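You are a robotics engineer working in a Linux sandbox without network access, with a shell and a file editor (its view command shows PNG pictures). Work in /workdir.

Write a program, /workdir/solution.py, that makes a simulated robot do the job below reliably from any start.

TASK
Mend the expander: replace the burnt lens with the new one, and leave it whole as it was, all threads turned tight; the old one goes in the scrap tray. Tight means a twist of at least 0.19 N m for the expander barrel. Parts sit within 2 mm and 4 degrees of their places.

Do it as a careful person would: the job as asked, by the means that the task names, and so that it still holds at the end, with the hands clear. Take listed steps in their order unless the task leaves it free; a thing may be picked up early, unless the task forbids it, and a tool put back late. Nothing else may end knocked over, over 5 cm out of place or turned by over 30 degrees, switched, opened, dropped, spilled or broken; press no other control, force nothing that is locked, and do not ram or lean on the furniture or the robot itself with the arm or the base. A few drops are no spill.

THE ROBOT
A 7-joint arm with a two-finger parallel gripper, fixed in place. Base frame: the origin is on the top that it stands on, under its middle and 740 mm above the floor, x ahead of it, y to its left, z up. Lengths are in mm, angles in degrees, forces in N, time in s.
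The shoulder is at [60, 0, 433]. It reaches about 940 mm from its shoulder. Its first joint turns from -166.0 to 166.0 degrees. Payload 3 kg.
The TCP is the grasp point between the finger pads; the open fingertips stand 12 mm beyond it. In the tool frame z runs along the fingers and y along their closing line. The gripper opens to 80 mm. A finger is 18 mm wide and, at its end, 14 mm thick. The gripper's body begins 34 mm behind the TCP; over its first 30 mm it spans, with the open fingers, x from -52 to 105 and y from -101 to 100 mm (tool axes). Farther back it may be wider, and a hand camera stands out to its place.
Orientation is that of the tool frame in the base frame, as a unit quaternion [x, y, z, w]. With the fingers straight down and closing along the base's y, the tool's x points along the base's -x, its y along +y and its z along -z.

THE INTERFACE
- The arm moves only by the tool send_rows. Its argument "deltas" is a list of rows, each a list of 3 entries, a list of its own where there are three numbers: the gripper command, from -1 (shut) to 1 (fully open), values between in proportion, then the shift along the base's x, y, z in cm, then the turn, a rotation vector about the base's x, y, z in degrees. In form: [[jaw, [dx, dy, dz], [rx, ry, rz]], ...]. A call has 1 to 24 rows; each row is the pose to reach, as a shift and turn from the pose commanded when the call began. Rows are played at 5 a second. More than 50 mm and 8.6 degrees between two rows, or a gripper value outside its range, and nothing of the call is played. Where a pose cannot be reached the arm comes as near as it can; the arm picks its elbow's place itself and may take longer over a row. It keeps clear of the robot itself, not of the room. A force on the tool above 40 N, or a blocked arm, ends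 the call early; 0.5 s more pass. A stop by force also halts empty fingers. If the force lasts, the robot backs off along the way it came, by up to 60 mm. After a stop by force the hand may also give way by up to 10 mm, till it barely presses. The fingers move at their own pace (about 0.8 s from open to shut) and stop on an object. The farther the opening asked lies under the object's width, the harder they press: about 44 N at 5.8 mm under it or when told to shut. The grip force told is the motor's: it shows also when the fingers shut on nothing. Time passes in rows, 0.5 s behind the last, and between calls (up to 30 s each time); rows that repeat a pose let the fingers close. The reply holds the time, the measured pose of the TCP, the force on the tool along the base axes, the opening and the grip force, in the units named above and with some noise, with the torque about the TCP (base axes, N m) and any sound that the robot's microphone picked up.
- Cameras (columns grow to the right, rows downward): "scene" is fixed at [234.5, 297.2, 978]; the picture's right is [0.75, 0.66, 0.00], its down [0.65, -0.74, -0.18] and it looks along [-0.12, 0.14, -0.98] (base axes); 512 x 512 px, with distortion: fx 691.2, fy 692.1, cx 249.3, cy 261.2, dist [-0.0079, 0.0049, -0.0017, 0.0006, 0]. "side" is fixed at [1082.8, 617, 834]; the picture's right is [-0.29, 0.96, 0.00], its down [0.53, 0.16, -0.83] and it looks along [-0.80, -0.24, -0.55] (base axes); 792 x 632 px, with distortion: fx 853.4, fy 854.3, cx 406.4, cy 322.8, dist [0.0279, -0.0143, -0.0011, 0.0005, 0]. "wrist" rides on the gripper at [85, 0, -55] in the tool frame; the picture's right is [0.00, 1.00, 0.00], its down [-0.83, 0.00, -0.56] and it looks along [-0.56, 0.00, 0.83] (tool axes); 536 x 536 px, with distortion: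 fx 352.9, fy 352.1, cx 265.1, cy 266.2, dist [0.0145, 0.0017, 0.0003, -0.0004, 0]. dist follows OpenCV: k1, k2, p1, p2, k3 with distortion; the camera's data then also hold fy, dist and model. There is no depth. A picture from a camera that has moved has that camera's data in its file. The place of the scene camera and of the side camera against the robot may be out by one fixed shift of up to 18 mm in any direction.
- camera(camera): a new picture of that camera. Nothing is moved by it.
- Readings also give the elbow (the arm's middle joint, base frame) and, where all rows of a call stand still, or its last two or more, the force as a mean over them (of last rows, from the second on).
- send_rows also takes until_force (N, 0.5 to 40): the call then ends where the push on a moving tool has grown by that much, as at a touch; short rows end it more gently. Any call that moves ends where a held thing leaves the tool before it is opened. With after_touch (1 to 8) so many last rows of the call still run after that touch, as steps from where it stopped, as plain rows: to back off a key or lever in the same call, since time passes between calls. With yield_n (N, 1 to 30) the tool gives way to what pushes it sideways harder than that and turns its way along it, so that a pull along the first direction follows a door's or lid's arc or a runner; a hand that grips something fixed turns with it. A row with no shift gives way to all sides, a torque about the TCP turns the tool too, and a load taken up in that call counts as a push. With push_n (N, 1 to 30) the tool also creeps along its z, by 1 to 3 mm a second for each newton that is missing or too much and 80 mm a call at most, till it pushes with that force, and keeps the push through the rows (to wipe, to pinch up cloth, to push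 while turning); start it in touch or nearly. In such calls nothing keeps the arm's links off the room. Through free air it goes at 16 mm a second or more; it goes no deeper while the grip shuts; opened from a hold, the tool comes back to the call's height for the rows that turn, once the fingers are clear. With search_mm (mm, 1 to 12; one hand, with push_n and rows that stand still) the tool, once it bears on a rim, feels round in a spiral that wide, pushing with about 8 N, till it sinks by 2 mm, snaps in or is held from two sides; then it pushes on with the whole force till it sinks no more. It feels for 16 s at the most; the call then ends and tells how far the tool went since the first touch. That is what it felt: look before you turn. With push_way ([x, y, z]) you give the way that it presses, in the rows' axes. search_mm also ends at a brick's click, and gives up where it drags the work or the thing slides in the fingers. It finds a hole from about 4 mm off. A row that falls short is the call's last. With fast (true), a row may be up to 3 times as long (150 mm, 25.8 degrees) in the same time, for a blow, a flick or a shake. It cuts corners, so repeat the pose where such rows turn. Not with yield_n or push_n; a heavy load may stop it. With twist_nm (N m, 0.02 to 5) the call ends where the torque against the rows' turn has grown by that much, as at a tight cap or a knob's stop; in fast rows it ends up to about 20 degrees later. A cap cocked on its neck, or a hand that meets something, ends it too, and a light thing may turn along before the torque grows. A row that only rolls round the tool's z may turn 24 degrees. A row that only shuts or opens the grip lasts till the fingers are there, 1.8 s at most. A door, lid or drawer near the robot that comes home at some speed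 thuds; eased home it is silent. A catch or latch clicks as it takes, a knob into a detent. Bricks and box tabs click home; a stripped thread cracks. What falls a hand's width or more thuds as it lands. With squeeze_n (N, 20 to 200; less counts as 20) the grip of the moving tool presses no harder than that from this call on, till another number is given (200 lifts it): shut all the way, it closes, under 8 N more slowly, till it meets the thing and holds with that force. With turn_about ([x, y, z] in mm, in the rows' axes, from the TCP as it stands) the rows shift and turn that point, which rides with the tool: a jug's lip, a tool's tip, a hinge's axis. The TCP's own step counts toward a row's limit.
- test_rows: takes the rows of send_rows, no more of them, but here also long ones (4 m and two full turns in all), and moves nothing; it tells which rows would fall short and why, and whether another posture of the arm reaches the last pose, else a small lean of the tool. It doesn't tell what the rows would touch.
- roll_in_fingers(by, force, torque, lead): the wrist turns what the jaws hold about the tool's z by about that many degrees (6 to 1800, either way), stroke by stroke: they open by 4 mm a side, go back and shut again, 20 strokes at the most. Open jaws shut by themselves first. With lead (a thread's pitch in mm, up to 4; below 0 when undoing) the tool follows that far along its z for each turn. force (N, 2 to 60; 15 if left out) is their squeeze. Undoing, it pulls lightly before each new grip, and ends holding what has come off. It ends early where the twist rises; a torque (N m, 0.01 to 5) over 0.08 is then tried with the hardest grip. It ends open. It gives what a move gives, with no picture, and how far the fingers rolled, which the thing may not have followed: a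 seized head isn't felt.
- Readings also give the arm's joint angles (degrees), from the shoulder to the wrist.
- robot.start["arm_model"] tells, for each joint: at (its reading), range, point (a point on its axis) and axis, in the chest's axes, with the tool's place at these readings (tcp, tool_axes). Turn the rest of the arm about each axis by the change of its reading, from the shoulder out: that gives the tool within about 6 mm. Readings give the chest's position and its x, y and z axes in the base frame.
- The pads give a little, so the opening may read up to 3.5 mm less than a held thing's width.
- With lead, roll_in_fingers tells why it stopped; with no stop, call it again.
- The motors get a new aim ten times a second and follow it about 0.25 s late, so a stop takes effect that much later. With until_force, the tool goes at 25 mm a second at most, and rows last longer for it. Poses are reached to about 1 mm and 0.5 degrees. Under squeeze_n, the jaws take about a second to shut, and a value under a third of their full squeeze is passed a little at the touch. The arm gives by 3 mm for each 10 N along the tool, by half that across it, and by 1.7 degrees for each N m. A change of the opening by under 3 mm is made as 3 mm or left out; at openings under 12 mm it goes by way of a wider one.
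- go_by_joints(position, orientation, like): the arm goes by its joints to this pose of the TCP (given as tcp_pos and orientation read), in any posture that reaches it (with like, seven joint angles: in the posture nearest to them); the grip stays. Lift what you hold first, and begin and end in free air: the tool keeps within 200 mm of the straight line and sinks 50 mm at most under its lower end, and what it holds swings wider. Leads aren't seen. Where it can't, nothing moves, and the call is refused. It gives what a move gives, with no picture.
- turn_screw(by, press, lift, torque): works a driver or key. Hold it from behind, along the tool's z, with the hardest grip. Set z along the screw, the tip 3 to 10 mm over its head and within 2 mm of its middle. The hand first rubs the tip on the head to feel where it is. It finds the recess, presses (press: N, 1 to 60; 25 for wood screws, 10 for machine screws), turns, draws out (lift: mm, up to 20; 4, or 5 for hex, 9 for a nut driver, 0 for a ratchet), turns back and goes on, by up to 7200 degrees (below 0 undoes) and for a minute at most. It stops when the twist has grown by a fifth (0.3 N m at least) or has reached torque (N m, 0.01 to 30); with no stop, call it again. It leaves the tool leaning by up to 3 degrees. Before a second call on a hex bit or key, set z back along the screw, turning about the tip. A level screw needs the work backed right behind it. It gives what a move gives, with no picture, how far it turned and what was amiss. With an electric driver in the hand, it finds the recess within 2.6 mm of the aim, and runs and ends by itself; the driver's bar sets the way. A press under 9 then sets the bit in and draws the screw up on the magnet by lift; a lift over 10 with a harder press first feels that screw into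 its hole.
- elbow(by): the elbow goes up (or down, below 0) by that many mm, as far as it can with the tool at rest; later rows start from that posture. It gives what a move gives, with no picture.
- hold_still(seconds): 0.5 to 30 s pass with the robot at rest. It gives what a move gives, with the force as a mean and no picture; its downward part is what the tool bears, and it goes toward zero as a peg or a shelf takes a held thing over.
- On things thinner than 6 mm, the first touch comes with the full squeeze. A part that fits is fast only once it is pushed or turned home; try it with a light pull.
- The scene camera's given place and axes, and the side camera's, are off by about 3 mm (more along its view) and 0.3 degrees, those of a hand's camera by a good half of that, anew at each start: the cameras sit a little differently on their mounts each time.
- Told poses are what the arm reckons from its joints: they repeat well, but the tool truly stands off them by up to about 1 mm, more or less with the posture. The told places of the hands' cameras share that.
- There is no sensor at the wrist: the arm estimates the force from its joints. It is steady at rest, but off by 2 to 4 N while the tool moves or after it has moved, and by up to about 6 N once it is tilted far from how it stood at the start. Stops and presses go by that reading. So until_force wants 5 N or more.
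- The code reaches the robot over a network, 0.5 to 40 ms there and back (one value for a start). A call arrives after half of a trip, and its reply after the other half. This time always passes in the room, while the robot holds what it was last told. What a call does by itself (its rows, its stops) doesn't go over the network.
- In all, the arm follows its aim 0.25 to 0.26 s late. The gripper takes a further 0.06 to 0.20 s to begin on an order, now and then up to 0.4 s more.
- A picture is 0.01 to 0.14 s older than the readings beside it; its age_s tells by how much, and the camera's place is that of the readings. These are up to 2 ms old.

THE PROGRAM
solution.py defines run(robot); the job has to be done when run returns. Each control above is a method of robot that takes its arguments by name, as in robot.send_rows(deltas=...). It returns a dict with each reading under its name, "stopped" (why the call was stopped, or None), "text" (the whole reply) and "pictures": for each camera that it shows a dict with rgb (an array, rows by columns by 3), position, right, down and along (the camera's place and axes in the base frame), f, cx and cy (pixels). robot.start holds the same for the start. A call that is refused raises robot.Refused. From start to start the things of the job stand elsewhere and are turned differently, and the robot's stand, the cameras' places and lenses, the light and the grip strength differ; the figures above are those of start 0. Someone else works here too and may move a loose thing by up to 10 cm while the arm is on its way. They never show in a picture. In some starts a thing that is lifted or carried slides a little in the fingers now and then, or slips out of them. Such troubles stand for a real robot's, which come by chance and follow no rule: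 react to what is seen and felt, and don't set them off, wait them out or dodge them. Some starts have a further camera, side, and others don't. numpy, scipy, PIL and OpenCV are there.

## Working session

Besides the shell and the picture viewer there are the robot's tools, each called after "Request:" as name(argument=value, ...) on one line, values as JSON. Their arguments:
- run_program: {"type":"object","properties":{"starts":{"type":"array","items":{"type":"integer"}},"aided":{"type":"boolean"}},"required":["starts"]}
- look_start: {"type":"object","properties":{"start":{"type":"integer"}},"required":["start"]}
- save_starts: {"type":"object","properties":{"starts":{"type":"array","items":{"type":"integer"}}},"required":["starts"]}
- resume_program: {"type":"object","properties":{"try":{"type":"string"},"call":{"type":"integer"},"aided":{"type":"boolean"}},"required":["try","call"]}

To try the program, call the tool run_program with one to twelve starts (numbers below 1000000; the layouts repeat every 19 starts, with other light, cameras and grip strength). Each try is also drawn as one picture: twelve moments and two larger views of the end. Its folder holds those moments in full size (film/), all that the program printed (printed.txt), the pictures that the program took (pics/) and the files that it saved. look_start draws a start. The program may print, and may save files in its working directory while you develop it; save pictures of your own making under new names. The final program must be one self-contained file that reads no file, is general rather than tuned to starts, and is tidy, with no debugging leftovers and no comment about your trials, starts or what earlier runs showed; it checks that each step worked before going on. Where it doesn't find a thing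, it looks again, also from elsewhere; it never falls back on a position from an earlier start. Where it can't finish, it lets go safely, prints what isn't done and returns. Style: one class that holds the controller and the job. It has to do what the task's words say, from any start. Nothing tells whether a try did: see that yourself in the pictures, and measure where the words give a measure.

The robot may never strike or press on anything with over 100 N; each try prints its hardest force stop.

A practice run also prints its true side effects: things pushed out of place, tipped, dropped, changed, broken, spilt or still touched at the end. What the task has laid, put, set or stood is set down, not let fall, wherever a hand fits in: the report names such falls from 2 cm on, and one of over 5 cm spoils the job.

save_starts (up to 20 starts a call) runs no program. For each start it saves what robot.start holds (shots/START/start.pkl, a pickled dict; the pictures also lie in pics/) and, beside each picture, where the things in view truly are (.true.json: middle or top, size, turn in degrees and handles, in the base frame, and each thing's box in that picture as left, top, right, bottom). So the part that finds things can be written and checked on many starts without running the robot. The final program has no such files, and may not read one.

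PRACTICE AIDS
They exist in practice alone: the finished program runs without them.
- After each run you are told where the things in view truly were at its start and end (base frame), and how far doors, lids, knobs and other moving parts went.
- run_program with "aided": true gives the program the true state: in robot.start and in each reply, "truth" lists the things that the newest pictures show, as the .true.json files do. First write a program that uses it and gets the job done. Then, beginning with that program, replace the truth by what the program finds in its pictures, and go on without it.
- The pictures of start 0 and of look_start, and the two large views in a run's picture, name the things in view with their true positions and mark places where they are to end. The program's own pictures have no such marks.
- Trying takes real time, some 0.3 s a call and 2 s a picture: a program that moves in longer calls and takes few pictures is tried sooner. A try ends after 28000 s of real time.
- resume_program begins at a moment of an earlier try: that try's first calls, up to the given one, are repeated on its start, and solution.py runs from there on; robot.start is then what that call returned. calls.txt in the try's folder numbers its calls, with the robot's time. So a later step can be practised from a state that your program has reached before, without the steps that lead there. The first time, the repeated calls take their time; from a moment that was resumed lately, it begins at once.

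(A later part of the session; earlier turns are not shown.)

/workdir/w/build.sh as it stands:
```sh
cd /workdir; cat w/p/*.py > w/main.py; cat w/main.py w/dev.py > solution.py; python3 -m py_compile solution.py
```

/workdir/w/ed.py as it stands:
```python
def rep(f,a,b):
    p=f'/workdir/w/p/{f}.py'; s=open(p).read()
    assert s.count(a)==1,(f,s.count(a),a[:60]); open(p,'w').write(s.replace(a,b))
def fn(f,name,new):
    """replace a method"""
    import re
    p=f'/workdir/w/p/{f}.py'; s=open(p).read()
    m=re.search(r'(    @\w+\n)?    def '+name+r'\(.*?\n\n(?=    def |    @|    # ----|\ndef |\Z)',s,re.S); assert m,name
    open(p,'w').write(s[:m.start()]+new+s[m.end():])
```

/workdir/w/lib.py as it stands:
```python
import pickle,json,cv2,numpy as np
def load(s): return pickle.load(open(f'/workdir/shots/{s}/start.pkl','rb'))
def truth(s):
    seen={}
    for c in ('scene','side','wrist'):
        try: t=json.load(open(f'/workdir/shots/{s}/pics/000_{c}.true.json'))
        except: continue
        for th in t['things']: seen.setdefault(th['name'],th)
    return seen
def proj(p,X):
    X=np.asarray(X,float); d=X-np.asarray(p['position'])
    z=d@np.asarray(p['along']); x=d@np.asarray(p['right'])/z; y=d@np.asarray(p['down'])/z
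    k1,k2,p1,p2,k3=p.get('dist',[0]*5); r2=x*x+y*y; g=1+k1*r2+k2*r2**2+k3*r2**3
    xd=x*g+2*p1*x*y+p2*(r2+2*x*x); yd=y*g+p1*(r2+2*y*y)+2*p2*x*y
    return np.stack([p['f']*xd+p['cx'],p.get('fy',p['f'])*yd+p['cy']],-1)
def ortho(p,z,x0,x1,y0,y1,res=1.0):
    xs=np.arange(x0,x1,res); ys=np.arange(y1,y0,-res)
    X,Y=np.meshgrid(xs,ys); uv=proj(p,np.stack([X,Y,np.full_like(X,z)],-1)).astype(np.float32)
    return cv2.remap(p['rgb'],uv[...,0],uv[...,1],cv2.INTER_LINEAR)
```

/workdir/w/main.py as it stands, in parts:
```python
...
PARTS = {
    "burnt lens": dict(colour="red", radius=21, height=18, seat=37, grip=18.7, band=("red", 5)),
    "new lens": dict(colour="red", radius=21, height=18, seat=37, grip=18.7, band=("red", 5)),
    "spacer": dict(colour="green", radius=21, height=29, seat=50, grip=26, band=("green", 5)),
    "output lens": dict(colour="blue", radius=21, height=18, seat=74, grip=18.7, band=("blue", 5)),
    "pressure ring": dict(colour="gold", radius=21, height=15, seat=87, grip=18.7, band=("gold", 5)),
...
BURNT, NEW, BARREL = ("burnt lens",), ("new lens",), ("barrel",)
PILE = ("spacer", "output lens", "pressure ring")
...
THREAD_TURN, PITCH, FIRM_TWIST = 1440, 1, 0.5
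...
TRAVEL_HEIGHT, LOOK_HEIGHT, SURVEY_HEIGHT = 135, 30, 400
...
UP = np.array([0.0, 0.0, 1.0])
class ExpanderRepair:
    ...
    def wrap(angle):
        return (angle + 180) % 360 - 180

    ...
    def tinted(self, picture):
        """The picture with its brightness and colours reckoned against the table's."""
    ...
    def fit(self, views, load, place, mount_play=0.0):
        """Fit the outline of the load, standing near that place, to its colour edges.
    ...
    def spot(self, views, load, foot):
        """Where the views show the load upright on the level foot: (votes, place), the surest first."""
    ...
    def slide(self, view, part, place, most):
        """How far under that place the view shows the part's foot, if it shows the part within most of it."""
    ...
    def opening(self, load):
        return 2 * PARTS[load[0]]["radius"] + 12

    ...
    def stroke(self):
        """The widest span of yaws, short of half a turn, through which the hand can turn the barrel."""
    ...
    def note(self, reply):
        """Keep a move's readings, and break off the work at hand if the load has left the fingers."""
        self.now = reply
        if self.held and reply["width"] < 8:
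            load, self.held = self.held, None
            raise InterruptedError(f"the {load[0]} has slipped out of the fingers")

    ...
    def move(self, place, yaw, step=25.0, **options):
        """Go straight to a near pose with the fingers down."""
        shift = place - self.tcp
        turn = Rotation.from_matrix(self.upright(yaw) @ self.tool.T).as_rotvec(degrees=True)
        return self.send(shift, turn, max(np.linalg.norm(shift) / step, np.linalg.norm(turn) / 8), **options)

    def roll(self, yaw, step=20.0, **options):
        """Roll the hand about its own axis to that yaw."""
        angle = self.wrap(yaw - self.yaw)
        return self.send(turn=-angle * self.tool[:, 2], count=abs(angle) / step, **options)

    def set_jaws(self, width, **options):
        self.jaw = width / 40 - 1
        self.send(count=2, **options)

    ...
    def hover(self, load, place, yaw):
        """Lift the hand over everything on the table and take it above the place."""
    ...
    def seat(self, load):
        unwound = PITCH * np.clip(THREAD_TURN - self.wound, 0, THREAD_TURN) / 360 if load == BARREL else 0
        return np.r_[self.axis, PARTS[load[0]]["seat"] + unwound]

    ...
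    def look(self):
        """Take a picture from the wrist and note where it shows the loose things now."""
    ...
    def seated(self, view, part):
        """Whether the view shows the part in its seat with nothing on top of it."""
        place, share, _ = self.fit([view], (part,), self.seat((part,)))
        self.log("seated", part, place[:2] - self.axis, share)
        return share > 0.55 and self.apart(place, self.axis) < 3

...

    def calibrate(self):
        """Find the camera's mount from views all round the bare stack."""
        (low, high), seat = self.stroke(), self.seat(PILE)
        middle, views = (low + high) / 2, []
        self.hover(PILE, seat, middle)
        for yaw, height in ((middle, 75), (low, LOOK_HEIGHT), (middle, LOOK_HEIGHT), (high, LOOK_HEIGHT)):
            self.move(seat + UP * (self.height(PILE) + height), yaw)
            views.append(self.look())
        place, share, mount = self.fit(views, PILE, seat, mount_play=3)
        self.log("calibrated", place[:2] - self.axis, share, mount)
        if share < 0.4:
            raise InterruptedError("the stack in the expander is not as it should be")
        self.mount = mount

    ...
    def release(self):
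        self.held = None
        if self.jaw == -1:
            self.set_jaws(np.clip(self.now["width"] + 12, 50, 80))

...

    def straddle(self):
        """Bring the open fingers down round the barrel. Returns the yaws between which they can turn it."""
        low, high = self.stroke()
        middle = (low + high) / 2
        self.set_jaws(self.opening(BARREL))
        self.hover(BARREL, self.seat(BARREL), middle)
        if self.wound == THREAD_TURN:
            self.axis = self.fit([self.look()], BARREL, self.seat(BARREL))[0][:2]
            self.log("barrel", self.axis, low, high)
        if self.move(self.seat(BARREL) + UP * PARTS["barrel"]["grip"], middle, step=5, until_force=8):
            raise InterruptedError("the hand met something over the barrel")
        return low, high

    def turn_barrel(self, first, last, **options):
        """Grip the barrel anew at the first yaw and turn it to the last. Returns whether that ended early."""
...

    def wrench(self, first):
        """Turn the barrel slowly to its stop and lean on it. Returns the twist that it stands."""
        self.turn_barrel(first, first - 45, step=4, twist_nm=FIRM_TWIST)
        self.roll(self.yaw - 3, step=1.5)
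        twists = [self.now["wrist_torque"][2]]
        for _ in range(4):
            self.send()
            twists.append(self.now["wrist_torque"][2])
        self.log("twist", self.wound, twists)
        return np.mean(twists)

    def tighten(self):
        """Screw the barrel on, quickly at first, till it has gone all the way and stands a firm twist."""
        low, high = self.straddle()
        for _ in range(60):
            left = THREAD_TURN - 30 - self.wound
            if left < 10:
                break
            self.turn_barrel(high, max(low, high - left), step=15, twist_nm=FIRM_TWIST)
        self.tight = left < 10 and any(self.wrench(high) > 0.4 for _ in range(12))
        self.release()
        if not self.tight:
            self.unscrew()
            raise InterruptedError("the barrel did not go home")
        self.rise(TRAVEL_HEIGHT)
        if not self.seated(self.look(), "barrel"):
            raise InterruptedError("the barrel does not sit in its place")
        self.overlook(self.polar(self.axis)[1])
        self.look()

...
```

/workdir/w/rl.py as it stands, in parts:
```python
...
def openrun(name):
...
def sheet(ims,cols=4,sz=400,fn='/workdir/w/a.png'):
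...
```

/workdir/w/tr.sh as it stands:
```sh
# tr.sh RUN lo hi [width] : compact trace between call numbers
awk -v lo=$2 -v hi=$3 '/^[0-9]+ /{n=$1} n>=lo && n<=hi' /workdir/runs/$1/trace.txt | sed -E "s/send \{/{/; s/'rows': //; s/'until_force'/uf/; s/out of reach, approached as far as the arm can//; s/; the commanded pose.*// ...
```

```bash
cd /workdir/w; cat > e.py <<'EOF'
from ed import *
rep('5move','reply["width"] < 8:','reply["width"] < 34:')
rep('6find','''        place, share, _ = self.fit([view], (part,), self.seat((part,)))
''','''        if part == "barrel":
            return self.slide(view, part, self.seat(BARREL), 10) is not None
        place, share, _ = self.fit([view], (part,), self.seat((part,)))
''')
fn('6find','calibrate','''    def look_round(self, load):
        """Views of a load in the expander from as far round as the hand can turn."""
        (low, high), seat = self.stroke(), self.seat(load)
        middle, views = (low + high) / 2, []
        self.hover(load, seat, middle)
        for yaw, height in ((middle, 75), (low, LOOK_HEIGHT), (middle, LOOK_HEIGHT), (high, LOOK_HEIGHT)):
            self.move(seat + UP * (self.height(load) + height), yaw)
            views.append(self.look())
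        return views

    def calibrate(self):
        """Find the camera's mount from views all round the bare stack."""
        place, share, mount = self.fit(self.look_round(PILE), PILE, self.seat(PILE), mount_play=3)
        self.log("calibrated", place[:2] - self.axis, share, mount)
        if share < 0.4:
            raise InterruptedError("the stack in the expander is not as it should be")
        self.mount = mount

''')
fn('7job','straddle','''    def straddle(self):
        """Bring the open fingers down round the barrel. Returns the yaws between which they can turn it."""
        self.set_jaws(self.opening(BARREL))
        if self.wound == THREAD_TURN:
            self.axis = self.fit(self.look_round(BARREL), BARREL, self.seat(BARREL))[0][:2]
            self.log("barrel", self.axis)
        low, high = self.stroke()
        self.hover(BARREL, self.seat(BARREL), (low + high) / 2)
        if self.move(self.seat(BARREL) + UP * PARTS["barrel"]["grip"], self.yaw, step=5, until_force=8):
            raise InterruptedError("the hand met something over the barrel")
        return low, high

''')
fn('7job','wrench','''    def wrench(self, first):
        """Turn the barrel slowly to its stop, lean on it and let go. Returns whether it stood a firm twist."""
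        self.turn_barrel(first, first - 45, step=4, twist_nm=FIRM_TWIST)
        start = self.yaw
        self.roll(start - 6, step=1.5)
        self.wound += self.wrap(start - self.yaw)
        loaded = self.now["wrist_torque"][2]
        self.release()
        self.log("twist", self.wound, loaded, self.now["wrist_torque"][2])
        return self.wound > THREAD_TURN + 3 and loaded - self.now["wrist_torque"][2] > 0.8 * FIRM_TWIST

''')
rep('7job','''any(self.wrench(high) > 0.4 for _ in range(12))
        self.release()
''','''any(self.wrench(high - 4 * (attempt % 4)) for attempt in range(12))
''')
EOF
python3 e.py; cd ..; sh w/build.sh; sed -n '/def wrench/,/the job ----/p' w/main.py
```

```text
    def wrench(self, first):
        """Turn the barrel slowly to its stop, lean on it and let go. Returns whether it stood a firm twist."""
        self.turn_barrel(first, first - 45, step=4, twist_nm=FIRM_TWIST)
        start = self.yaw
        self.roll(start - 6, step=1.5)
        self.wound += self.wrap(start - self.yaw)
        loaded = self.now["wrist_torque"][2]
        self.release()
        self.log("twist", self.wound, loaded, self.now["wrist_torque"][2])
        return self.wound > THREAD_TURN + 3 and loaded - self.now["wrist_torque"][2] > 0.8 * FIRM_TWIST

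    def tighten(self):
        """Screw the barrel on, quickly at first, till it has gone all the way and stands a firm twist."""
        low, high = self.straddle()
        for _ in range(60):
            left = THREAD_TURN - 30 - self.wound
            if left < 10:
                break
            self.turn_barrel(high, max(low, high - left), step=15, twist_nm=FIRM_TWIST)
        self.tight = left < 10 and any(self.wrench(high - 4 * (attempt % 4)) for attempt in range(12))
        if not self.tight:
            self.unscrew()
            raise InterruptedError("the barrel did not go home")
        self.rise(TRAVEL_HEIGHT)
        if not self.seated(self.look(), "barrel"):
            raise InterruptedError("the barrel does not sit in its place")
        self.overlook(self.polar(self.axis)[1])
        self.look()

    # ---- the job ----
```

Request:
run_program(starts=[20,22,23,25,27,29,30,32,33,35,36,37], aided=true)

```text
start 20: the program ran to its end; ended at 394 s after 246 calls; force stops 0; side effects: none; picture: runs/027_start20/film.png
truly, at the start (base frame, mm): new lens middle [30.0, -475.0, 9.0], turned 64.0 degrees; output lens middle [97.0, -280.0, 83.0], turned -90.0 degrees; pressure ring middle [97.0, -280.0, 95.0], turned -90.0 degrees; expander barrel middle [97.0, -280.0, 69.0], turned -90.0 degrees; exp scrap top [163.0, -451.0, 4.0], turned -103.0 degrees; expander leaflet middle [396.0, -194.0, 133.0], turned -93.0 degrees; scrap tray middle [163.0, -451.0, 13.0], turned -103.0 degrees
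truly, at the end (base frame, mm): new lens middle [97.0, -280.0, 46.0], turned 64.0 degrees; output lens middle [97.0, -280.0, 83.0], turned 165.0 degrees; pressure ring middle [97.0, -280.0, 95.0], turned 165.0 degrees; expander barrel middle [97.0, -280.0, 69.0], turned -140.0 degrees; burnt lens middle [162.0, -451.0, 13.0], turned -168.0 degrees; exp scrap top [163.0, -451.0, 4.0], turned -103.0 degrees; scrap tray middle [163.0, -451.0, 13.0], turned -103.0 degrees; slotted post middle [207.0, -635.0, 55.0], turned -92.0 degrees
The expander is mended.

start 22: the program ran to its end; ended at 417 s after 268 calls; force stops 0; side effects: none; picture: runs/027_start22/film.png
truly, at the start (base frame, mm): new lens middle [297.0, -6.0, 9.0], turned 123.0 degrees; output lens middle [280.0, 147.0, 83.0], turned 0.0 degrees; pressure ring middle [280.0, 147.0, 95.0], turned 0.0 degrees; expander barrel middle [280.0, 147.0, 69.0], turned 0.0 degrees; exp scrap top [411.0, 175.0, 4.0], turned -78.0 degrees; scrap tray middle [411.0, 175.0, 13.0], turned -78.0 degrees; guard roof middle [670.0, 112.0, 16.0], turned 0.0 degrees
truly, at the end (base frame, mm): new lens middle [280.0, 147.0, 46.0], turned 122.0 degrees; output lens middle [280.0, 147.0, 83.0], turned 123.0 degrees; pressure ring middle [280.0, 147.0, 95.0], turned 123.0 degrees; expander barrel middle [280.0, 147.0, 69.0], turned -90.0 degrees; burnt lens middle [409.0, 173.0, 13.0], turned -156.0 degrees; exp scrap top [411.0, 175.0, 4.0], turned -78.0 degrees; expander leaflet middle [303.0, 429.0, 133.0], turned 12.0 degrees; scrap tray middle [411.0, 175.0, 13.0], turned -78.0 degrees; slotted post middle [635.0, 257.0, 55.0], turned -2.0 degrees
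The expander is mended.

start 23: the program ran to its end; ended at 405 s after 252 calls; force stops 0; side effects: none; picture: runs/027_start23/film.png
truly, at the start (base frame, mm): new lens middle [180.0, -280.0, 9.0], turned 153.0 degrees; output lens middle [97.0, -280.0, 83.0], turned -90.0 degrees; pressure ring middle [97.0, -280.0, 95.0], turned -90.0 degrees; expander barrel middle [97.0, -280.0, 69.0], turned -90.0 degrees; exp scrap top [175.0, -489.0, 4.0], turned -88.0 degrees; slotted post middle [207.0, -635.0, 55.0], turned -92.0 degrees; scrap tray middle [175.0, -489.0, 13.0], turned -88.0 degrees; guard roof middle [62.0, -670.0, 16.0], turned -90.0 degrees; beam dump middle [207.0, -725.0, 18.0], turned -90.0 degrees
truly, at the end (base frame, mm): new lens middle [97.0, -281.0, 46.0], turned 156.0 degrees; output lens middle [98.0, -280.0, 83.0], turned -91.0 degrees; pressure ring middle [97.0, -280.0, 95.0], turned -93.0 degrees; expander barrel middle [97.0, -280.0, 69.0], turned -141.0 degrees; burnt lens middle [174.0, -491.0, 13.0], turned -153.0 degrees; exp scrap top [175.0, -489.0, 4.0], turned -88.0 degrees; scrap tray middle [175.0, -489.0, 13.0], turned -88.0 degrees; expander leaflet middle [364.0, -250.0, 133.0], turned -95.0 degrees; slotted post middle [207.0, -635.0, 55.0], turned -92.0 degrees
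The expander is mended.

start 25: the program ran to its end; ended at 415 s after 252 calls; force stops 0; side effects: none; picture: runs/027_start25/film.png
truly, at the start (base frame, mm): new lens middle [4.0, -293.0, 9.0], turned 114.0 degrees; output lens middle [97.0, -280.0, 83.0], turned -90.0 degrees; pressure ring middle [97.0, -280.0, 95.0], turned -90.0 degrees; expander barrel middle [97.0, -280.0, 69.0], turned -90.0 degrees; exp scrap top [118.0, -437.0, 4.0], turned 117.0 degrees; scrap tray middle [118.0, -437.0, 13.0], turned 117.0 degrees
truly, at the end (base frame, mm): new lens middle [98.0, -280.0, 46.0], turned 114.0 degrees; output lens middle [98.0, -280.0, 83.0], turned -108.0 degrees; pressure ring middle [97.0, -281.0, 95.0], turned -108.0 degrees; expander barrel middle [97.0, -280.0, 69.0], turned 161.0 degrees; burnt lens middle [117.0, -441.0, 13.0], turned -117.0 degrees; exp scrap top [118.0, -437.0, 4.0], turned 117.0 degrees; scrap tray middle [118.0, -437.0, 13.0], turned 117.0 degrees; expander leaflet middle [384.0, -355.0, 133.0], turned -93.0 degrees; slotted post middle [207.0, -635.0, 55.0], turned -92.0 degrees
The expander is mended.

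start 27: the program ran to its end; ended at 421 s after 262 calls; force stops 0; side effects: none; picture: runs/027_start27/film.png
truly, at the start (base frame, mm): new lens middle [270.0, 280.0, 9.0], turned 39.0 degrees; output lens middle [94.0, 302.0, 83.0], turned 45.0 degrees; pressure ring middle [94.0, 302.0, 95.0], turned 45.0 degrees; expander barrel middle [94.0, 302.0, 69.0], turned 45.0 degrees; exp scrap top [240.0, 414.0, 4.0], turned 160.0 degrees; expander leaflet middle [-78.0, 431.0, 133.0], turned 55.0 degrees; scrap tray middle [240.0, 414.0, 13.0], turned 160.0 degrees; slotted post middle [267.0, 631.0, 55.0], turned 43.0 degrees
truly, at the end (base frame, mm): new lens middle [94.0, 302.0, 46.0], turned 55.0 degrees; output lens middle [94.0, 303.0, 83.0], turned 19.0 degrees; pressure ring middle [94.0, 303.0, 95.0], turned 19.0 degrees; expander barrel middle [94.0, 302.0, 69.0], turned -80.0 degrees; burnt lens middle [241.0, 415.0, 13.0], turned -15.0 degrees; exp scrap top [240.0, 414.0, 4.0], turned 160.0 degrees; expander leaflet middle [-78.0, 431.0, 133.0], turned 55.0 degrees; scrap tray middle [240.0, 414.0, 13.0], turned 160.0 degrees
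The expander is mended.

start 29: the program ran to its end; ended at 395 s after 252 calls; force stops 0; side effects: none; picture: runs/027_start29/film.png
truly, at the start (base frame, mm): new lens middle [378.0, -21.0, 9.0], turned 133.0 degrees; output lens middle [280.0, 47.0, 83.0], turned 0.0 degrees; pressure ring middle [280.0, 47.0, 95.0], turned 0.0 degrees; expander barrel middle [280.0, 47.0, 69.0], turned 0.0 degrees; exp scrap top [496.0, 13.0, 4.0], turned -84.0 degrees; scrap tray middle [496.0, 13.0, 13.0], turned -84.0 degrees
truly, at the end (base frame, mm): new lens middle [281.0, 47.0, 46.0], turned 134.0 degrees; output lens middle [281.0, 47.0, 83.0], turned -20.0 degrees; pressure ring middle [280.0, 47.0, 95.0], turned -20.0 degrees; expander barrel middle [280.0, 47.0, 69.0], turned -42.0 degrees; burnt lens middle [494.0, 15.0, 13.0], turned 132.0 degrees; exp scrap top [496.0, 13.0, 4.0], turned -84.0 degrees; scrap tray middle [496.0, 13.0, 13.0], turned -84.0 degrees; slotted post middle [635.0, 157.0, 55.0], turned -2.0 degrees; expander leaflet middle [258.0, 286.0, 133.0], turned -13.0 degrees
The expander is mended.

start 30: the program ran to its end; ended at 182 s after 100 calls; force stops 0; side effects: none; picture: runs/027_start30/film.png
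truly, at the start (base frame, mm): new lens middle [168.0, -356.0, 9.0], turned -170.0 degrees; output lens middle [97.0, -280.0, 83.0], turned -90.0 degrees; pressure ring middle [97.0, -280.0, 95.0], turned -90.0 degrees; expander barrel middle [97.0, -280.0, 69.0], turned -90.0 degrees; exp scrap top [30.0, -448.0, 4.0], turned -21.0 degrees; slotted post middle [207.0, -635.0, 55.0], turned -92.0 degrees; scrap tray middle [30.0, -448.0, 13.0], turned -21.0 degrees; guard roof middle [62.0, -670.0, 16.0], turned -90.0 degrees; beam dump middle [207.0, -725.0, 18.0], turned -90.0 degrees
truly, at the end (base frame, mm): new lens middle [168.0, -356.0, 9.0], turned -170.0 degrees; spacer tube middle [97.0, -280.0, 65.0], turned -90.0 degrees; output lens middle [97.0, -280.0, 83.0], turned -90.0 degrees; pressure ring middle [97.0, -280.0, 95.0], turned -90.0 degrees; expander barrel middle [-28.0, -220.0, 39.0], turned -99.0 degrees; burnt lens middle [97.0, -280.0, 46.0], turned -90.0 degrees; exp scrap top [30.0, -448.0, 4.0], turned -21.0 degrees; scrap tray middle [30.0, -448.0, 13.0], turned -21.0 degrees; expander leaflet middle [337.0, -291.0, 133.0], turned -97.0 degrees
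Taking stock: the barrel does not stand where it was put.
  ! 95 go_b [424.1, -97.0, 399.4] the arm was blocked; the commanded pose is now the measured one ['the wrist leant on something, up to 21 N']
  ! 97 go_b [182.3, -359.5, 399.5]  ['the wrist leant on something, up to 11 N']
Stopped: not found standing upright: burnt lens, output lens, pressure ring, spacer.
Not done: the burnt lens is not in the scrap tray; the new lens is not fitted; the expander is not whole; the barrel has not been tightened.

start 32: the program ran to its end; ended at 412 s after 252 calls; force stops 0; side effects: none; picture: runs/027_start32/film.png
truly, at the start (base frame, mm): new lens middle [441.0, -29.0, 9.0], turned 178.0 degrees; output lens middle [280.0, 47.0, 83.0], turned 0.0 degrees; pressure ring middle [280.0, 47.0, 95.0], turned 0.0 degrees; expander barrel middle [280.0, 47.0, 69.0], turned 0.0 degrees; exp scrap top [401.0, 124.0, 4.0], turned -67.0 degrees; expander leaflet middle [409.0, 341.0, 133.0], turned 6.0 degrees; slotted post middle [635.0, 157.0, 55.0], turned -2.0 degrees; scrap tray middle [401.0, 124.0, 13.0], turned -67.0 degrees; beam dump middle [725.0, 157.0, 18.0], turned 0.0 degrees; guard roof middle [670.0, 12.0, 16.0], turned 0.0 degrees
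truly, at the end (base frame, mm): new lens middle [280.0, 47.0, 46.0], turned 162.0 degrees; output lens middle [280.0, 47.0, 83.0], turned -20.0 degrees; pressure ring middle [280.0, 47.0, 95.0], turned -21.0 degrees; expander barrel middle [280.0, 47.0, 69.0], turned -28.0 degrees; burnt lens middle [403.0, 123.0, 13.0], turned -6.0 degrees; exp scrap top [401.0, 124.0, 4.0], turned -67.0 degrees; scrap tray middle [401.0, 124.0, 13.0], turned -67.0 degrees; slotted post middle [635.0, 157.0, 55.0], turned -2.0 degrees; expander leaflet middle [409.0, 341.0, 133.0], turned 6.0 degrees
The expander is mended.

start 33: the program ran to its end; ended at 402 s after 246 calls; force stops 0; side effects: none; picture: runs/027_start33/film.png
truly, at the start (base frame, mm): new lens middle [38.0, -449.0, 9.0], turned 152.0 degrees; output lens middle [97.0, -280.0, 83.0], turned -90.0 degrees; pressure ring middle [97.0, -280.0, 95.0], turned -90.0 degrees; expander barrel middle [97.0, -280.0, 69.0], turned -90.0 degrees; exp scrap top [206.0, -402.0, 4.0], turned -53.0 degrees
truly, at the end (base frame, mm): new lens middle [97.0, -280.0, 46.0], turned 152.0 degrees; output lens middle [97.0, -279.0, 83.0], turned 164.0 degrees; pressure ring middle [97.0, -279.0, 95.0], turned 164.0 degrees; expander barrel middle [97.0, -280.0, 69.0], turned -142.0 degrees; burnt lens middle [204.0, -403.0, 13.0], turned 150.0 degrees; exp scrap top [206.0, -402.0, 4.0], turned -53.0 degrees; scrap tray middle [206.0, -402.0, 13.0], turned -53.0 degrees; expander leaflet middle [403.0, -389.0, 133.0], turned -88.0 degrees; slotted post middle [207.0, -635.0, 55.0], turned -92.0 degrees
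The expander is mended.

start 35: the program ran to its end; ended at 406 s after 261 calls; force stops 1, the hardest at 40 N; side effects: none; picture: runs/027_start35/film.png
truly, at the start (base frame, mm): new lens middle [27.0, -398.0, 9.0], turned -161.0 degrees; output lens middle [97.0, -280.0, 83.0], turned -90.0 degrees; pressure ring middle [97.0, -280.0, 95.0], turned -90.0 degrees; expander barrel middle [97.0, -280.0, 69.0], turned -90.0 degrees; exp scrap top [188.0, -436.0, 4.0], turned -84.0 degrees; expander leaflet middle [381.0, -274.0, 133.0], turned -84.0 degrees; scrap tray middle [188.0, -436.0, 13.0], turned -84.0 degrees; slotted post middle [207.0, -635.0, 55.0], turned -92.0 degrees; beam dump middle [207.0, -725.0, 18.0], turned -90.0 degrees; guard roof middle [62.0, -670.0, 16.0], turned -90.0 degrees
truly, at the end (base frame, mm): new lens middle [97.0, -280.0, 46.0], turned 177.0 degrees; output lens middle [97.0, -280.0, 83.0], turned -106.0 degrees; pressure ring middle [97.0, -279.0, 95.0], turned -105.0 degrees; expander barrel middle [97.0, -280.0, 69.0], turned -99.0 degrees; burnt lens middle [186.0, -438.0, 13.0], turned -137.0 degrees; exp scrap top [188.0, -436.0, 4.0], turned -84.0 degrees; scrap tray middle [188.0, -436.0, 13.0], turned -84.0 degrees; expander leaflet middle [381.0, -274.0, 133.0], turned -84.0 degrees; slotted post middle [207.0, -635.0, 55.0], turned -92.0 degrees
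  ! 198 send [97.2, -280.8, 92.1] stopped in row 10: the force on the tool passed its limit at 40 N (the readings are from a []
The expander is mended.

start 36: the program ran to its end; ended at 405 s after 252 calls; force stops 0; side effects: none; picture: runs/027_start36/film.png
truly, at the start (base frame, mm): new lens middle [186.0, -254.0, 9.0], turned 31.0 degrees; output lens middle [97.0, -280.0, 83.0], turned -90.0 degrees; pressure ring middle [97.0, -280.0, 95.0], turned -90.0 degrees; expander barrel middle [97.0, -280.0, 69.0], turned -90.0 degrees; exp scrap top [101.0, -466.0, 4.0], turned -60.0 degrees; scrap tray middle [101.0, -466.0, 13.0], turned -60.0 degrees; slotted post middle [207.0, -635.0, 55.0], turned -92.0 degrees; guard roof middle [62.0, -670.0, 16.0], turned -90.0 degrees; expander leaflet middle [355.0, -159.0, 133.0], turned -83.0 degrees
truly, at the end (base frame, mm): new lens middle [97.0, -280.0, 46.0], turned 31.0 degrees; output lens middle [98.0, -279.0, 83.0], turned -99.0 degrees; pressure ring middle [98.0, -279.0, 95.0], turned -99.0 degrees; expander barrel middle [97.0, -280.0, 69.0], turned -140.0 degrees; burnt lens middle [99.0, -468.0, 13.0], turned -120.0 degrees; exp scrap top [100.0, -466.0, 4.0], turned -60.0 degrees; scrap tray middle [100.0, -466.0, 13.0], turned -60.0 degrees; slotted post middle [207.0, -635.0, 55.0], turned -92.0 degrees
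The expander is mended.

start 37: the program ran to its end; ended at 412 s after 258 calls; force stops 0; side effects: none; picture: runs/027_start37/film.png
truly, at the start (base frame, mm): new lens middle [273.0, -64.0, 9.0], turned -81.0 degrees; output lens middle [280.0, 97.0, 83.0], turned 0.0 degrees; pressure ring middle [280.0, 97.0, 95.0], turned 0.0 degrees; expander barrel middle [280.0, 97.0, 69.0], turned 0.0 degrees; exp scrap top [478.0, 146.0, 4.0], turned -116.0 degrees; expander leaflet middle [209.0, 384.0, 133.0], turned 12.0 degrees; slotted post middle [635.0, 207.0, 55.0], turned -2.0 degrees; scrap tray middle [478.0, 146.0, 13.0], turned -116.0 degrees
truly, at the end (base frame, mm): new lens middle [280.0, 97.0, 46.0], turned -66.0 degrees; output lens middle [281.0, 97.0, 83.0], turned -13.0 degrees; pressure ring middle [280.0, 96.0, 95.0], turned -12.0 degrees; expander barrel middle [280.0, 97.0, 69.0], turned -79.0 degrees; burnt lens middle [479.0, 147.0, 13.0], turned -7.0 degrees; exp scrap top [478.0, 146.0, 4.0], turned -116.0 degrees; scrap tray middle [478.0, 146.0, 13.0], turned -116.0 degrees; slotted post middle [635.0, 207.0, 55.0], turned -2.0 degrees; expander leaflet middle [209.0, 384.0, 133.0], turned 12.0 degrees
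The expander is mended.
```

```bash
cd /workdir; sh w/tr.sh 027_start30 58 100 210; sh w/tr.sh 027_start35 190 203 200; for s in 20 22 23 25 27 29 32 33 35 36 37; do echo -n "$s: "; grep -hE "# (twist|barrel|pressed|searched)" runs/027_start$s/trace.txt | tr -d '\n' | sed -E 's/ +/ /g'; echo; done
```

```text
58 {(1,np.float64(0.62),[0.2,0.4,0.4])} R166 t94.1 p[97.2,-280.5,90.9] yaw -160.9 tilt 0.1 F[1.5,-1.3,0.3] w65.0 0.0 q[-113,26,11,155,-103,5,-18]  
59 {'squeeze_n': 40,(2,-1.0,[0.0,0.0,0.0])} R168 t95.7 p[97.3,-280.4,90.8] yaw -160.9 tilt 0.1 F[-1.6,1.7,12.8] w54.0 33.1 q[-113,26,11,155,-103,5,-18]  
60 {(9,-1.0,[0.0,0.0,0.0],[-0.1,0.3,169.5])} R172 t98.0 p[97.1,-280.6,90.9] yaw 8.6 tilt 0.3 F[1.0,-0.2,2.5] w54.0 33.4 q[-82,29,-9,144,-143,-8,-135]  
61 {uf: 9,(5,-1.0,[0.0,0.0,7.0])} R174 t99.3 p[97.1,-280.5,91.0] yaw 8.4 tilt 0.2 F[1.0,-1.5,0.0] w54.0 33.3 q[-82,29,-9,144,-143,-8,-135] stopped in row 4: FORCE
  # pull 80.72 0.1 True [  97.28 -280.44]
62 {(2,np.float64(0.65),[0.0,0.0,0.0])} R177 t100.8 p[97.1,-280.6,90.9] yaw 8.4 tilt 0.2 F[-0.3,-2.3,-0.4] w65.7 0.0 q[-82,29,-9,144,-143,-8,-135]  
63 {(9,np.float64(0.65),[0.0,0.0,0.0],[0.7,0.0,-169.8])} R179 t103.2 p[96.8,-280.3,91.0] yaw -161.7 tilt 0.5 F[1.0,-1.9,-1.9] w65.7 0.0 q[-110,25,9,155,-103,3,-17]  
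64 {(1,np.float64(0.65),[0.5,-0.1,0.3])} R180 t103.9 p[97.8,-280.8,91.1] yaw -160.9 tilt 0.2 F[0.4,-0.5,-0.2] w65.7 0.0 q[-110,25,9,155,-102,4,-18]  
65 {'squeeze_n': 40,(2,-1.0,[0.0,0.0,0.0])} R181 t105.2 p[98.0,-280.2,91.9] yaw -161.0 tilt 0.2 F[2.2,-2.7,-2.5] w52.8 32.7 q[-110,25,9,155,-102,4,-18]  
66 {(9,-1.0,[0.0,0.0,0.0],[0.4,-0.3,169.6])} R187 t107.6 p[97.0,-280.6,92.1] yaw 8.8 tilt 0.1 F[1.9,-1.6,3.9] w52.8 32.3 q[-81,29,-10,144,-142,-8,-137]  
67 {uf: 9,(5,-1.0,[0.0,0.0,7.0])} R191 t109.1 p[97.3,-280.1,97.6] yaw 8.4 tilt 0.0 F[0.9,-2.1,-1.2] w52.8 32.4 q[-80,28,-11,145,-141,-9,-137]  
  # pull -89.11 5.5 False [  97.28 -280.44]
68 {(4,-1.0,[0.0,0.0,72.5])} R194 t110.4 p[97.5,-280.0,170.6] yaw 8.4 tilt 0.1 F[0.6,-2.0,-2.3] w52.8 33.1 q[-52,18,-38,147,-146,-20,-129]  
69 go_b {} R199 t112.6 p[-28.2,-220.2,170.1] yaw -87.4 tilt 0.2 F[0.1,-0.3,-1.4] w52.8 32.6 q[-79,13,-41,156,-147,-16,-65]  
70 test_rows {(8,-1.0,[-0.0,0.1,-115.6])} every row is in reach
71 camera [('spacer tube',[97.0,-280.0,65.0],0),('expander barrel',[-28.0,-220.0,151.0],0),('burnt lens',[97.0,-280.0,46.0],0)]
  # hold barrel 2.75 [  0.    0.  -58.1]
72 {uf: 8,(20,-1.0,[-0.0,0.1,-98.2])} R213 t117.5 p[-28.2,-220.3,72.3] yaw -88.4 tilt 0.3 F[0.6,-2.4,-0.8] w52.8 32.1 q[-129,30,3,152,-140,2,-77]  
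73 {uf: 6,(13,-1.0,[-0.0,0.2,-15.0])} R220 t121.0 p[-28.8,-220.2,57.7] yaw -87.9 tilt 0.3 F[0.2,-1.8,-2.5] w52.8 32.3 q[-131,33,5,150,-142,4,-77] stopped in row 13: FORCE
  # lowered barrel [ -28.2  -220.08    0.  ] -3.15
74 {(2,np.float64(0.62),[0.0,0.0,0.0])} R223 t122.5 p[-28.9,-220.2,57.7] yaw -87.9 tilt 0.3 F[0.9,-1.8,-1.2] w65.0 0.0 q[-131,33,5,150,-142,4,-77]  
75 {(4,np.float64(0.62),[0.0,0.0,77.3])} R225 t124.0 p[-28.0,-219.9,135.2] yaw -87.9 tilt 0.2 F[1.3,-1.6,-1.1] w65.0 0.0 q[-103,17,-22,157,-135,-9,-80]  
76 camera [('expander barrel',[-28.0,-220.0,39.0],0)]
  # MISHAP the barrel does not stand where it was put
77 camera []
78 {(1,np.float64(0.62),[0.0,0.0,6.3])} R233 t126.5 p[-28.3,-220.0,141.8] yaw -87.9 tilt 0.2 F[1.1,-2.0,-0.4] w65.0 0.0 q[-98,16,-26,157,-136,-11,-79]  
79 go_b {} R234 t128.1 p[97.2,-280.8,141.6] yaw -76.4 tilt 0.1 F[2.0,-1.5,-0.9] w65.0 0.1 q[-66,21,-24,146,-146,-15,-45]  
80 camera []
  # seated pressure ring [-0.02 -1.22] 0.4
  # seated output lens [ 0.1  -1.02] 0.32
  # seated spacer [-0.2  -0.24] 0.38
  # seated burnt lens [ 0.21 -0.65] 0.41
81 go_b {} R242 t132.7 p[126.6,-503.7,287.0] yaw -165.4 tilt 38.4 F[-1.4,-2.1,2.3] w65.0 0.2 q[-63,3,-15,141,-72,31,-23]  
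82 go_b {} R244 t135.1 p[109.8,-376.6,399.9] yaw 97.6 tilt 20.0 F[1.7,0.5,-2.0] w65.0 0.1 q[-79,-14,-2,137,0,77,0]  
83 go_b {} R246 t136.4 p[-33.4,-368.4,399.9] yaw 75.8 tilt 20.0 F[1.2,-1.0,-2.7] w65.0 0.0 q[-100,-14,-3,137,0,77,0]  
84 camera []
85 go_b {} R248 t137.7 p[111.9,-376.2,399.7] yaw 97.8 tilt 20.1 F[1.3,-1.2,-1.8] w65.0 0.2 q[-80,-14,-1,137,0,77,0]  
86 camera []
87 go_b {} R251 t139.1 p[248.9,-329.8,399.7] yaw 119.9 tilt 20.0 F[0.7,-0.8,-2.7] w65.0 0.0 q[-61,-14,0,137,0,77,0]  
88 camera []
  # identified ('barrel',) [ -23.79 -222.35    0.  ]
89 go_b {} R264 t146.3 p[362.7,-229.1,399.8] yaw 142.9 tilt 19.8 F[0.6,-0.9,-1.2] w65.0 0.0 q[-38,-14,1,137,0,77,0]  
90 camera []
91 go_b {} R269 t149.5 p[-170.1,-302.5,400.0] yaw 52.6 tilt 20.0 F[1.4,-2.2,-2.3] w65.0 0.1 q[-122,-14,-4,137,0,77,0]  
92 camera []
93 go_b {} R287 t159.9 p[-269.1,-189.4,400.0] yaw 29.6 tilt 19.9 F[2.3,-3.2,-1.8] w65.0 0.1 q[-145,-15,-4,137,0,77,1]  
94 camera []
95 go_b {} R293 t164.3 p[424.1,-97.0,399.4] yaw 164.5 tilt 20.6 F[-0.6,-2.6,0.3] w65.0 0.1 q[-15,-14,0,137,0,78,0] the arm was blocked
96 camera []
97 go_b {} R323 t180.9 p[182.3,-359.5,399.5] yaw 109.1 tilt 20.2 F[0.2,-1.5,-1.6] w65.0 0.1 q[-68,-14,-3,136,0,77,0]  ['the wrist leant on something,up to 11 N']
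98 camera []
99 go_b {} R326 t182.4 p[38.6,-379.6,399.9] yaw 86.7 tilt 20.0 F[2.3,-1.8,-2.2] w65.0 0.0 q[-90,-14,-3,136,0,77,0]  
100 camera []
  # stock () {('new lens',): array([ 166.53,-355.74,   0.  ]),('barrel',): array([ -23.79,-222.35,   0.  ])}
  # Traceback (most recent call last):
  File "solution.py",line 877,in run
    self.mend()
    ~~~~~~~~~^^
  File "solution.py",line 858,in mend
    self.take_stock()
    ~~~~~~~~~~~~~~~^^
  File "solution.py",line 600,in take_stock
    raise RuntimeError("not found standing upright: " + ",".join(sorted(self.missing())))
RuntimeError: not found standing upright: burnt lens,output lens,pressure ring,spacer

190 {'squeeze_n': 40,(2,-1.0,[0.0,0.0,0.0])} R572 t290.9 p[-29.7,-220.7,57.7] yaw -88.1 tilt 0.3 F[0.8,0.4,-0.8] w53.0 26.8 q[-127,33,3,149,-146,3,-70]  
191 {(6,-1.0,[0.0,0.0,112.0])} R574 t292.6 p[-28.7,-221.3,170.2] yaw -88.2 tilt 0.3 F[-0.5,-0.3,-1.5] w53.0 25.8 q[-82,13,-38,155,-149,-16,-61]  
192 go_b {} R577 t294.2 p[97.9,-280.1,169.6] yaw -87.7 tilt 0.2 F[-0.5,-0.2,-0.6] w53.0 27.1 q[-54,18,-36,147,-148,-20,-31]  
193 test_rows {(6,-1.0,[-0.6,-0.1,-81.1])} every row is in reach
194 camera [('expander barrel',[98.0,-279.0,151.0],0)]
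  # hold barrel -2.0 [ -0.37   0.   -57.7 ]
195 {uf: 8,(1,-1.0,[-0.6,-0.1,-3.9])} R580 t295.3 p[96.9,-280.1,165.4] yaw -87.7 tilt 0.2 F[0.6,-0.7,-3.8] w53.0 26.4 q[-56,18,-34,147,-147,-19,-33]  
196 {uf: 6,(12,-1.0,[0.4,-0.1,-14.2])} R585 t298.2 p[97.3,-280.4,151.9] yaw -87.7 tilt 0.5 F[0.6,-0.6,-2.6] w53.0 26.7 q[-61,20,-30,147,-143,-18,-37]  
  # lowered barrel [  97.25 -279.8    97.  ] -2.8
197 {uf: 8,(10,-1.0,[-0.0,0.2,-49.2])} R590 t300.7 p[97.5,-280.0,102.5] yaw -88.2 tilt 0.2 F[-1.1,-0.9,-1.8] w53.0 26.9 q[-79,26,-14,146,-136,-9,-46]  
198 {uf: 6,(12,-1.0,[-0.2,-0.2,-14.3])} R594 t303.2 p[97.2,-280.8,92.1] yaw -87.9 tilt 0.1 F[4.0,-0.1,4.0] w53.0 26.6 q[-81,28,-11,145,-136,-7,-47] stopped in row 10: the force on the tool passed its 
  # lowered barrel [  97.25 -279.8    34.  ] 0.4
199 {(2,np.float64(0.62),[0.0,0.0,0.0])} R596 t304.7 p[97.2,-280.7,92.1] yaw -87.9 tilt 0.2 F[-1.1,1.1,-1.0] w65.0 0.0 q[-82,28,-11,145,-136,-7,-47]  
200 {(2,np.float64(0.62),[0.1,0.9,49.4])} R596 t305.6 p[97.3,-280.3,142.3] yaw -88.1 tilt 0.2 F[0.0,-0.7,-2.2] w65.0 0.0 q[-63,21,-28,148,-139,-16,-41]  
201 camera [('pressure ring',[97.0,-279.0,95.0],0),('expander barrel',[97.0,-280.0,73.0],0)]
202 {(2,0.65,[0.0,0.0,0.0])} R599 t306.9 p[97.1,-280.2,141.8] yaw -87.9 tilt 0.2 F[0.5,-0.1,-2.0] w65.0 0.0 q[-63,21,-29,147,-139,-16,-41]  
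203 go_b {} R599 t307.8 p[97.1,-279.8,141.4] yaw -76.4 tilt 0.2 F[0.1,-1.1,-2.1] w65.0 0.1 q[-65,21,-26,147,-143,-16,-48]  
20:  # barrel [ 97.59 -279.22] # twist 1443.18 0.9 0.1
22:  # barrel [278.85 147. ] # twist 1432.81 0.45 0.0 # twist 1446.19 0.51 0.08
23:  # barrel [ 97.01 -279.94] # twist 1444.77 0.85 0.06
25:  # barrel [ 96.79 -280.54] # twist 1453.48 0.65 -0.09
27:  # barrel [ 93.87 301.21] # pressed -23.4 # twist 1446.12 0.61 0.17
29:  # barrel [280.34 48.45] # twist 1454.03 0.82 0.15
32:  # barrel [281.11 46.57] # twist 1444.47 0.67 0.21
33:  # barrel [ 97.05 -281.26] # twist 1444.66 0.9 -0.03
35:  # barrel [ 97.58 -280.73] # twist 1445.1 0.59 -0.02
36:  # barrel [ 95.26 -281.08] # twist 1446.03 0.85 0.14
37:  # barrel [278.37 97.54] # twist 1447.15 0.4 -0.06
```

View /workdir/runs/027_start30/film.png

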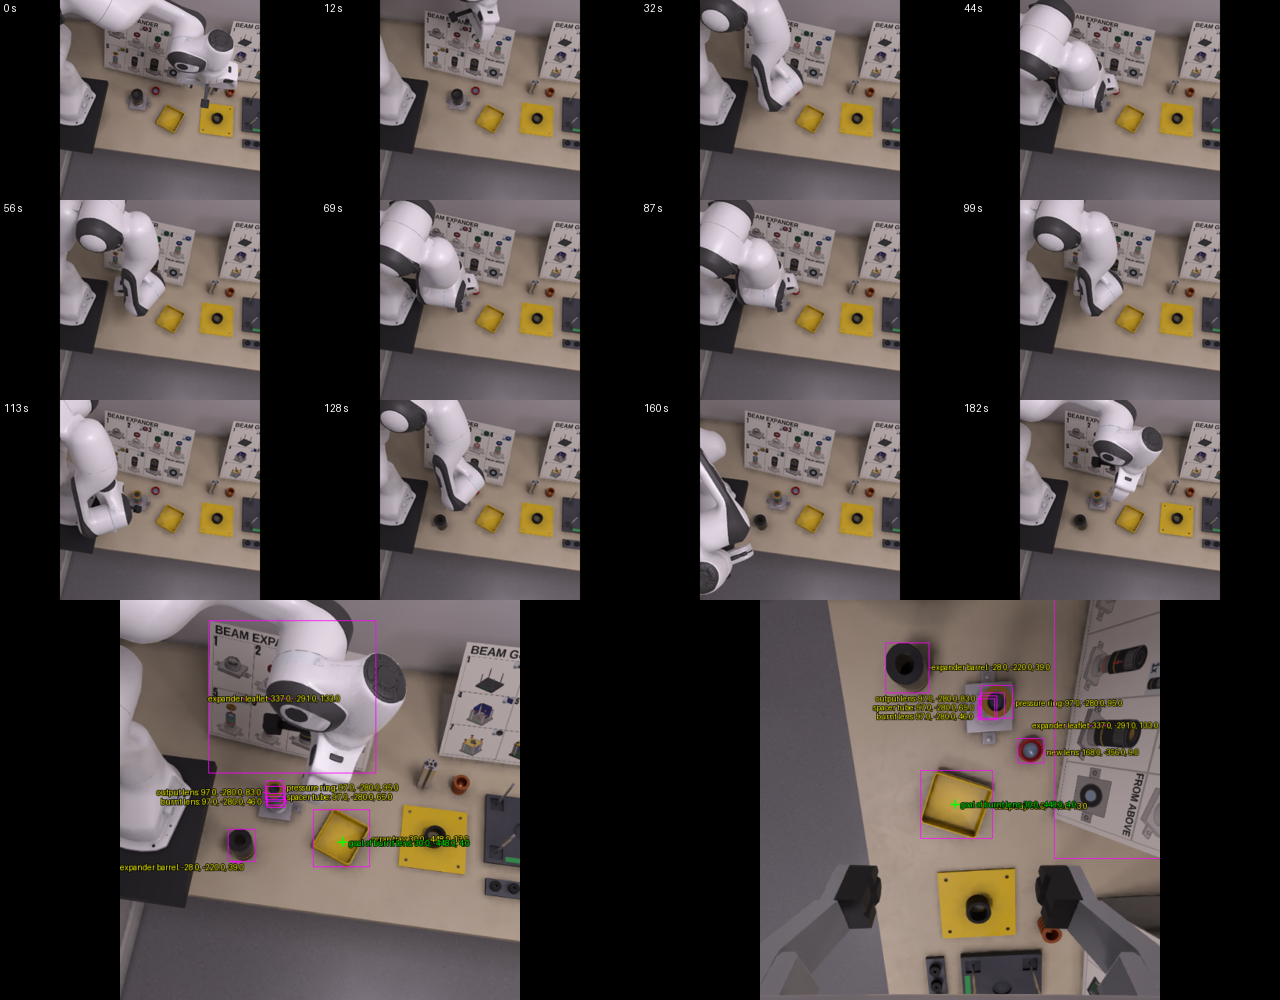

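```bash
cd /workdir/w; cat > t7.py <<'EOF'
from rl import *
e,P=openrun('027_start30'); ims=[]
for c in (76,80,86,96):
    ims.append((c,P[c]['rgb']))
for c,k in ((76,'black'),(80,'gold'),(80,'blue'),(80,'green')):
    ims.append((k,e.tinted(P[c])[k]))
sheet(ims)
v=e.tinted(P[76]); print(e.fit([v],BARREL,[-28.2,-220,0])); print(e.spot([v],BARREL,0))
v=e.tinted(P[80]); print(e.fit([v],PILE,[97.3,-280.4,50])); print(e.fit([v],PILE,[97.3,-280.4,50],3)); print(e.table_colour)
EOF
python3 t7.py
```

```text
(array([ -28.09, -220.67,    0.  ]), np.float32(0.4503969), array([0., 0., 0.]))
[]
(array([  97.21, -281.19,   50.  ]), np.float32(0.43055555), array([0., 0., 0.]))
(array([  96.46, -277.75,   50.  ]), np.float32(1.0), array([ 0.01,  4.  , -6.02]))
[129. 116. 106.]
```

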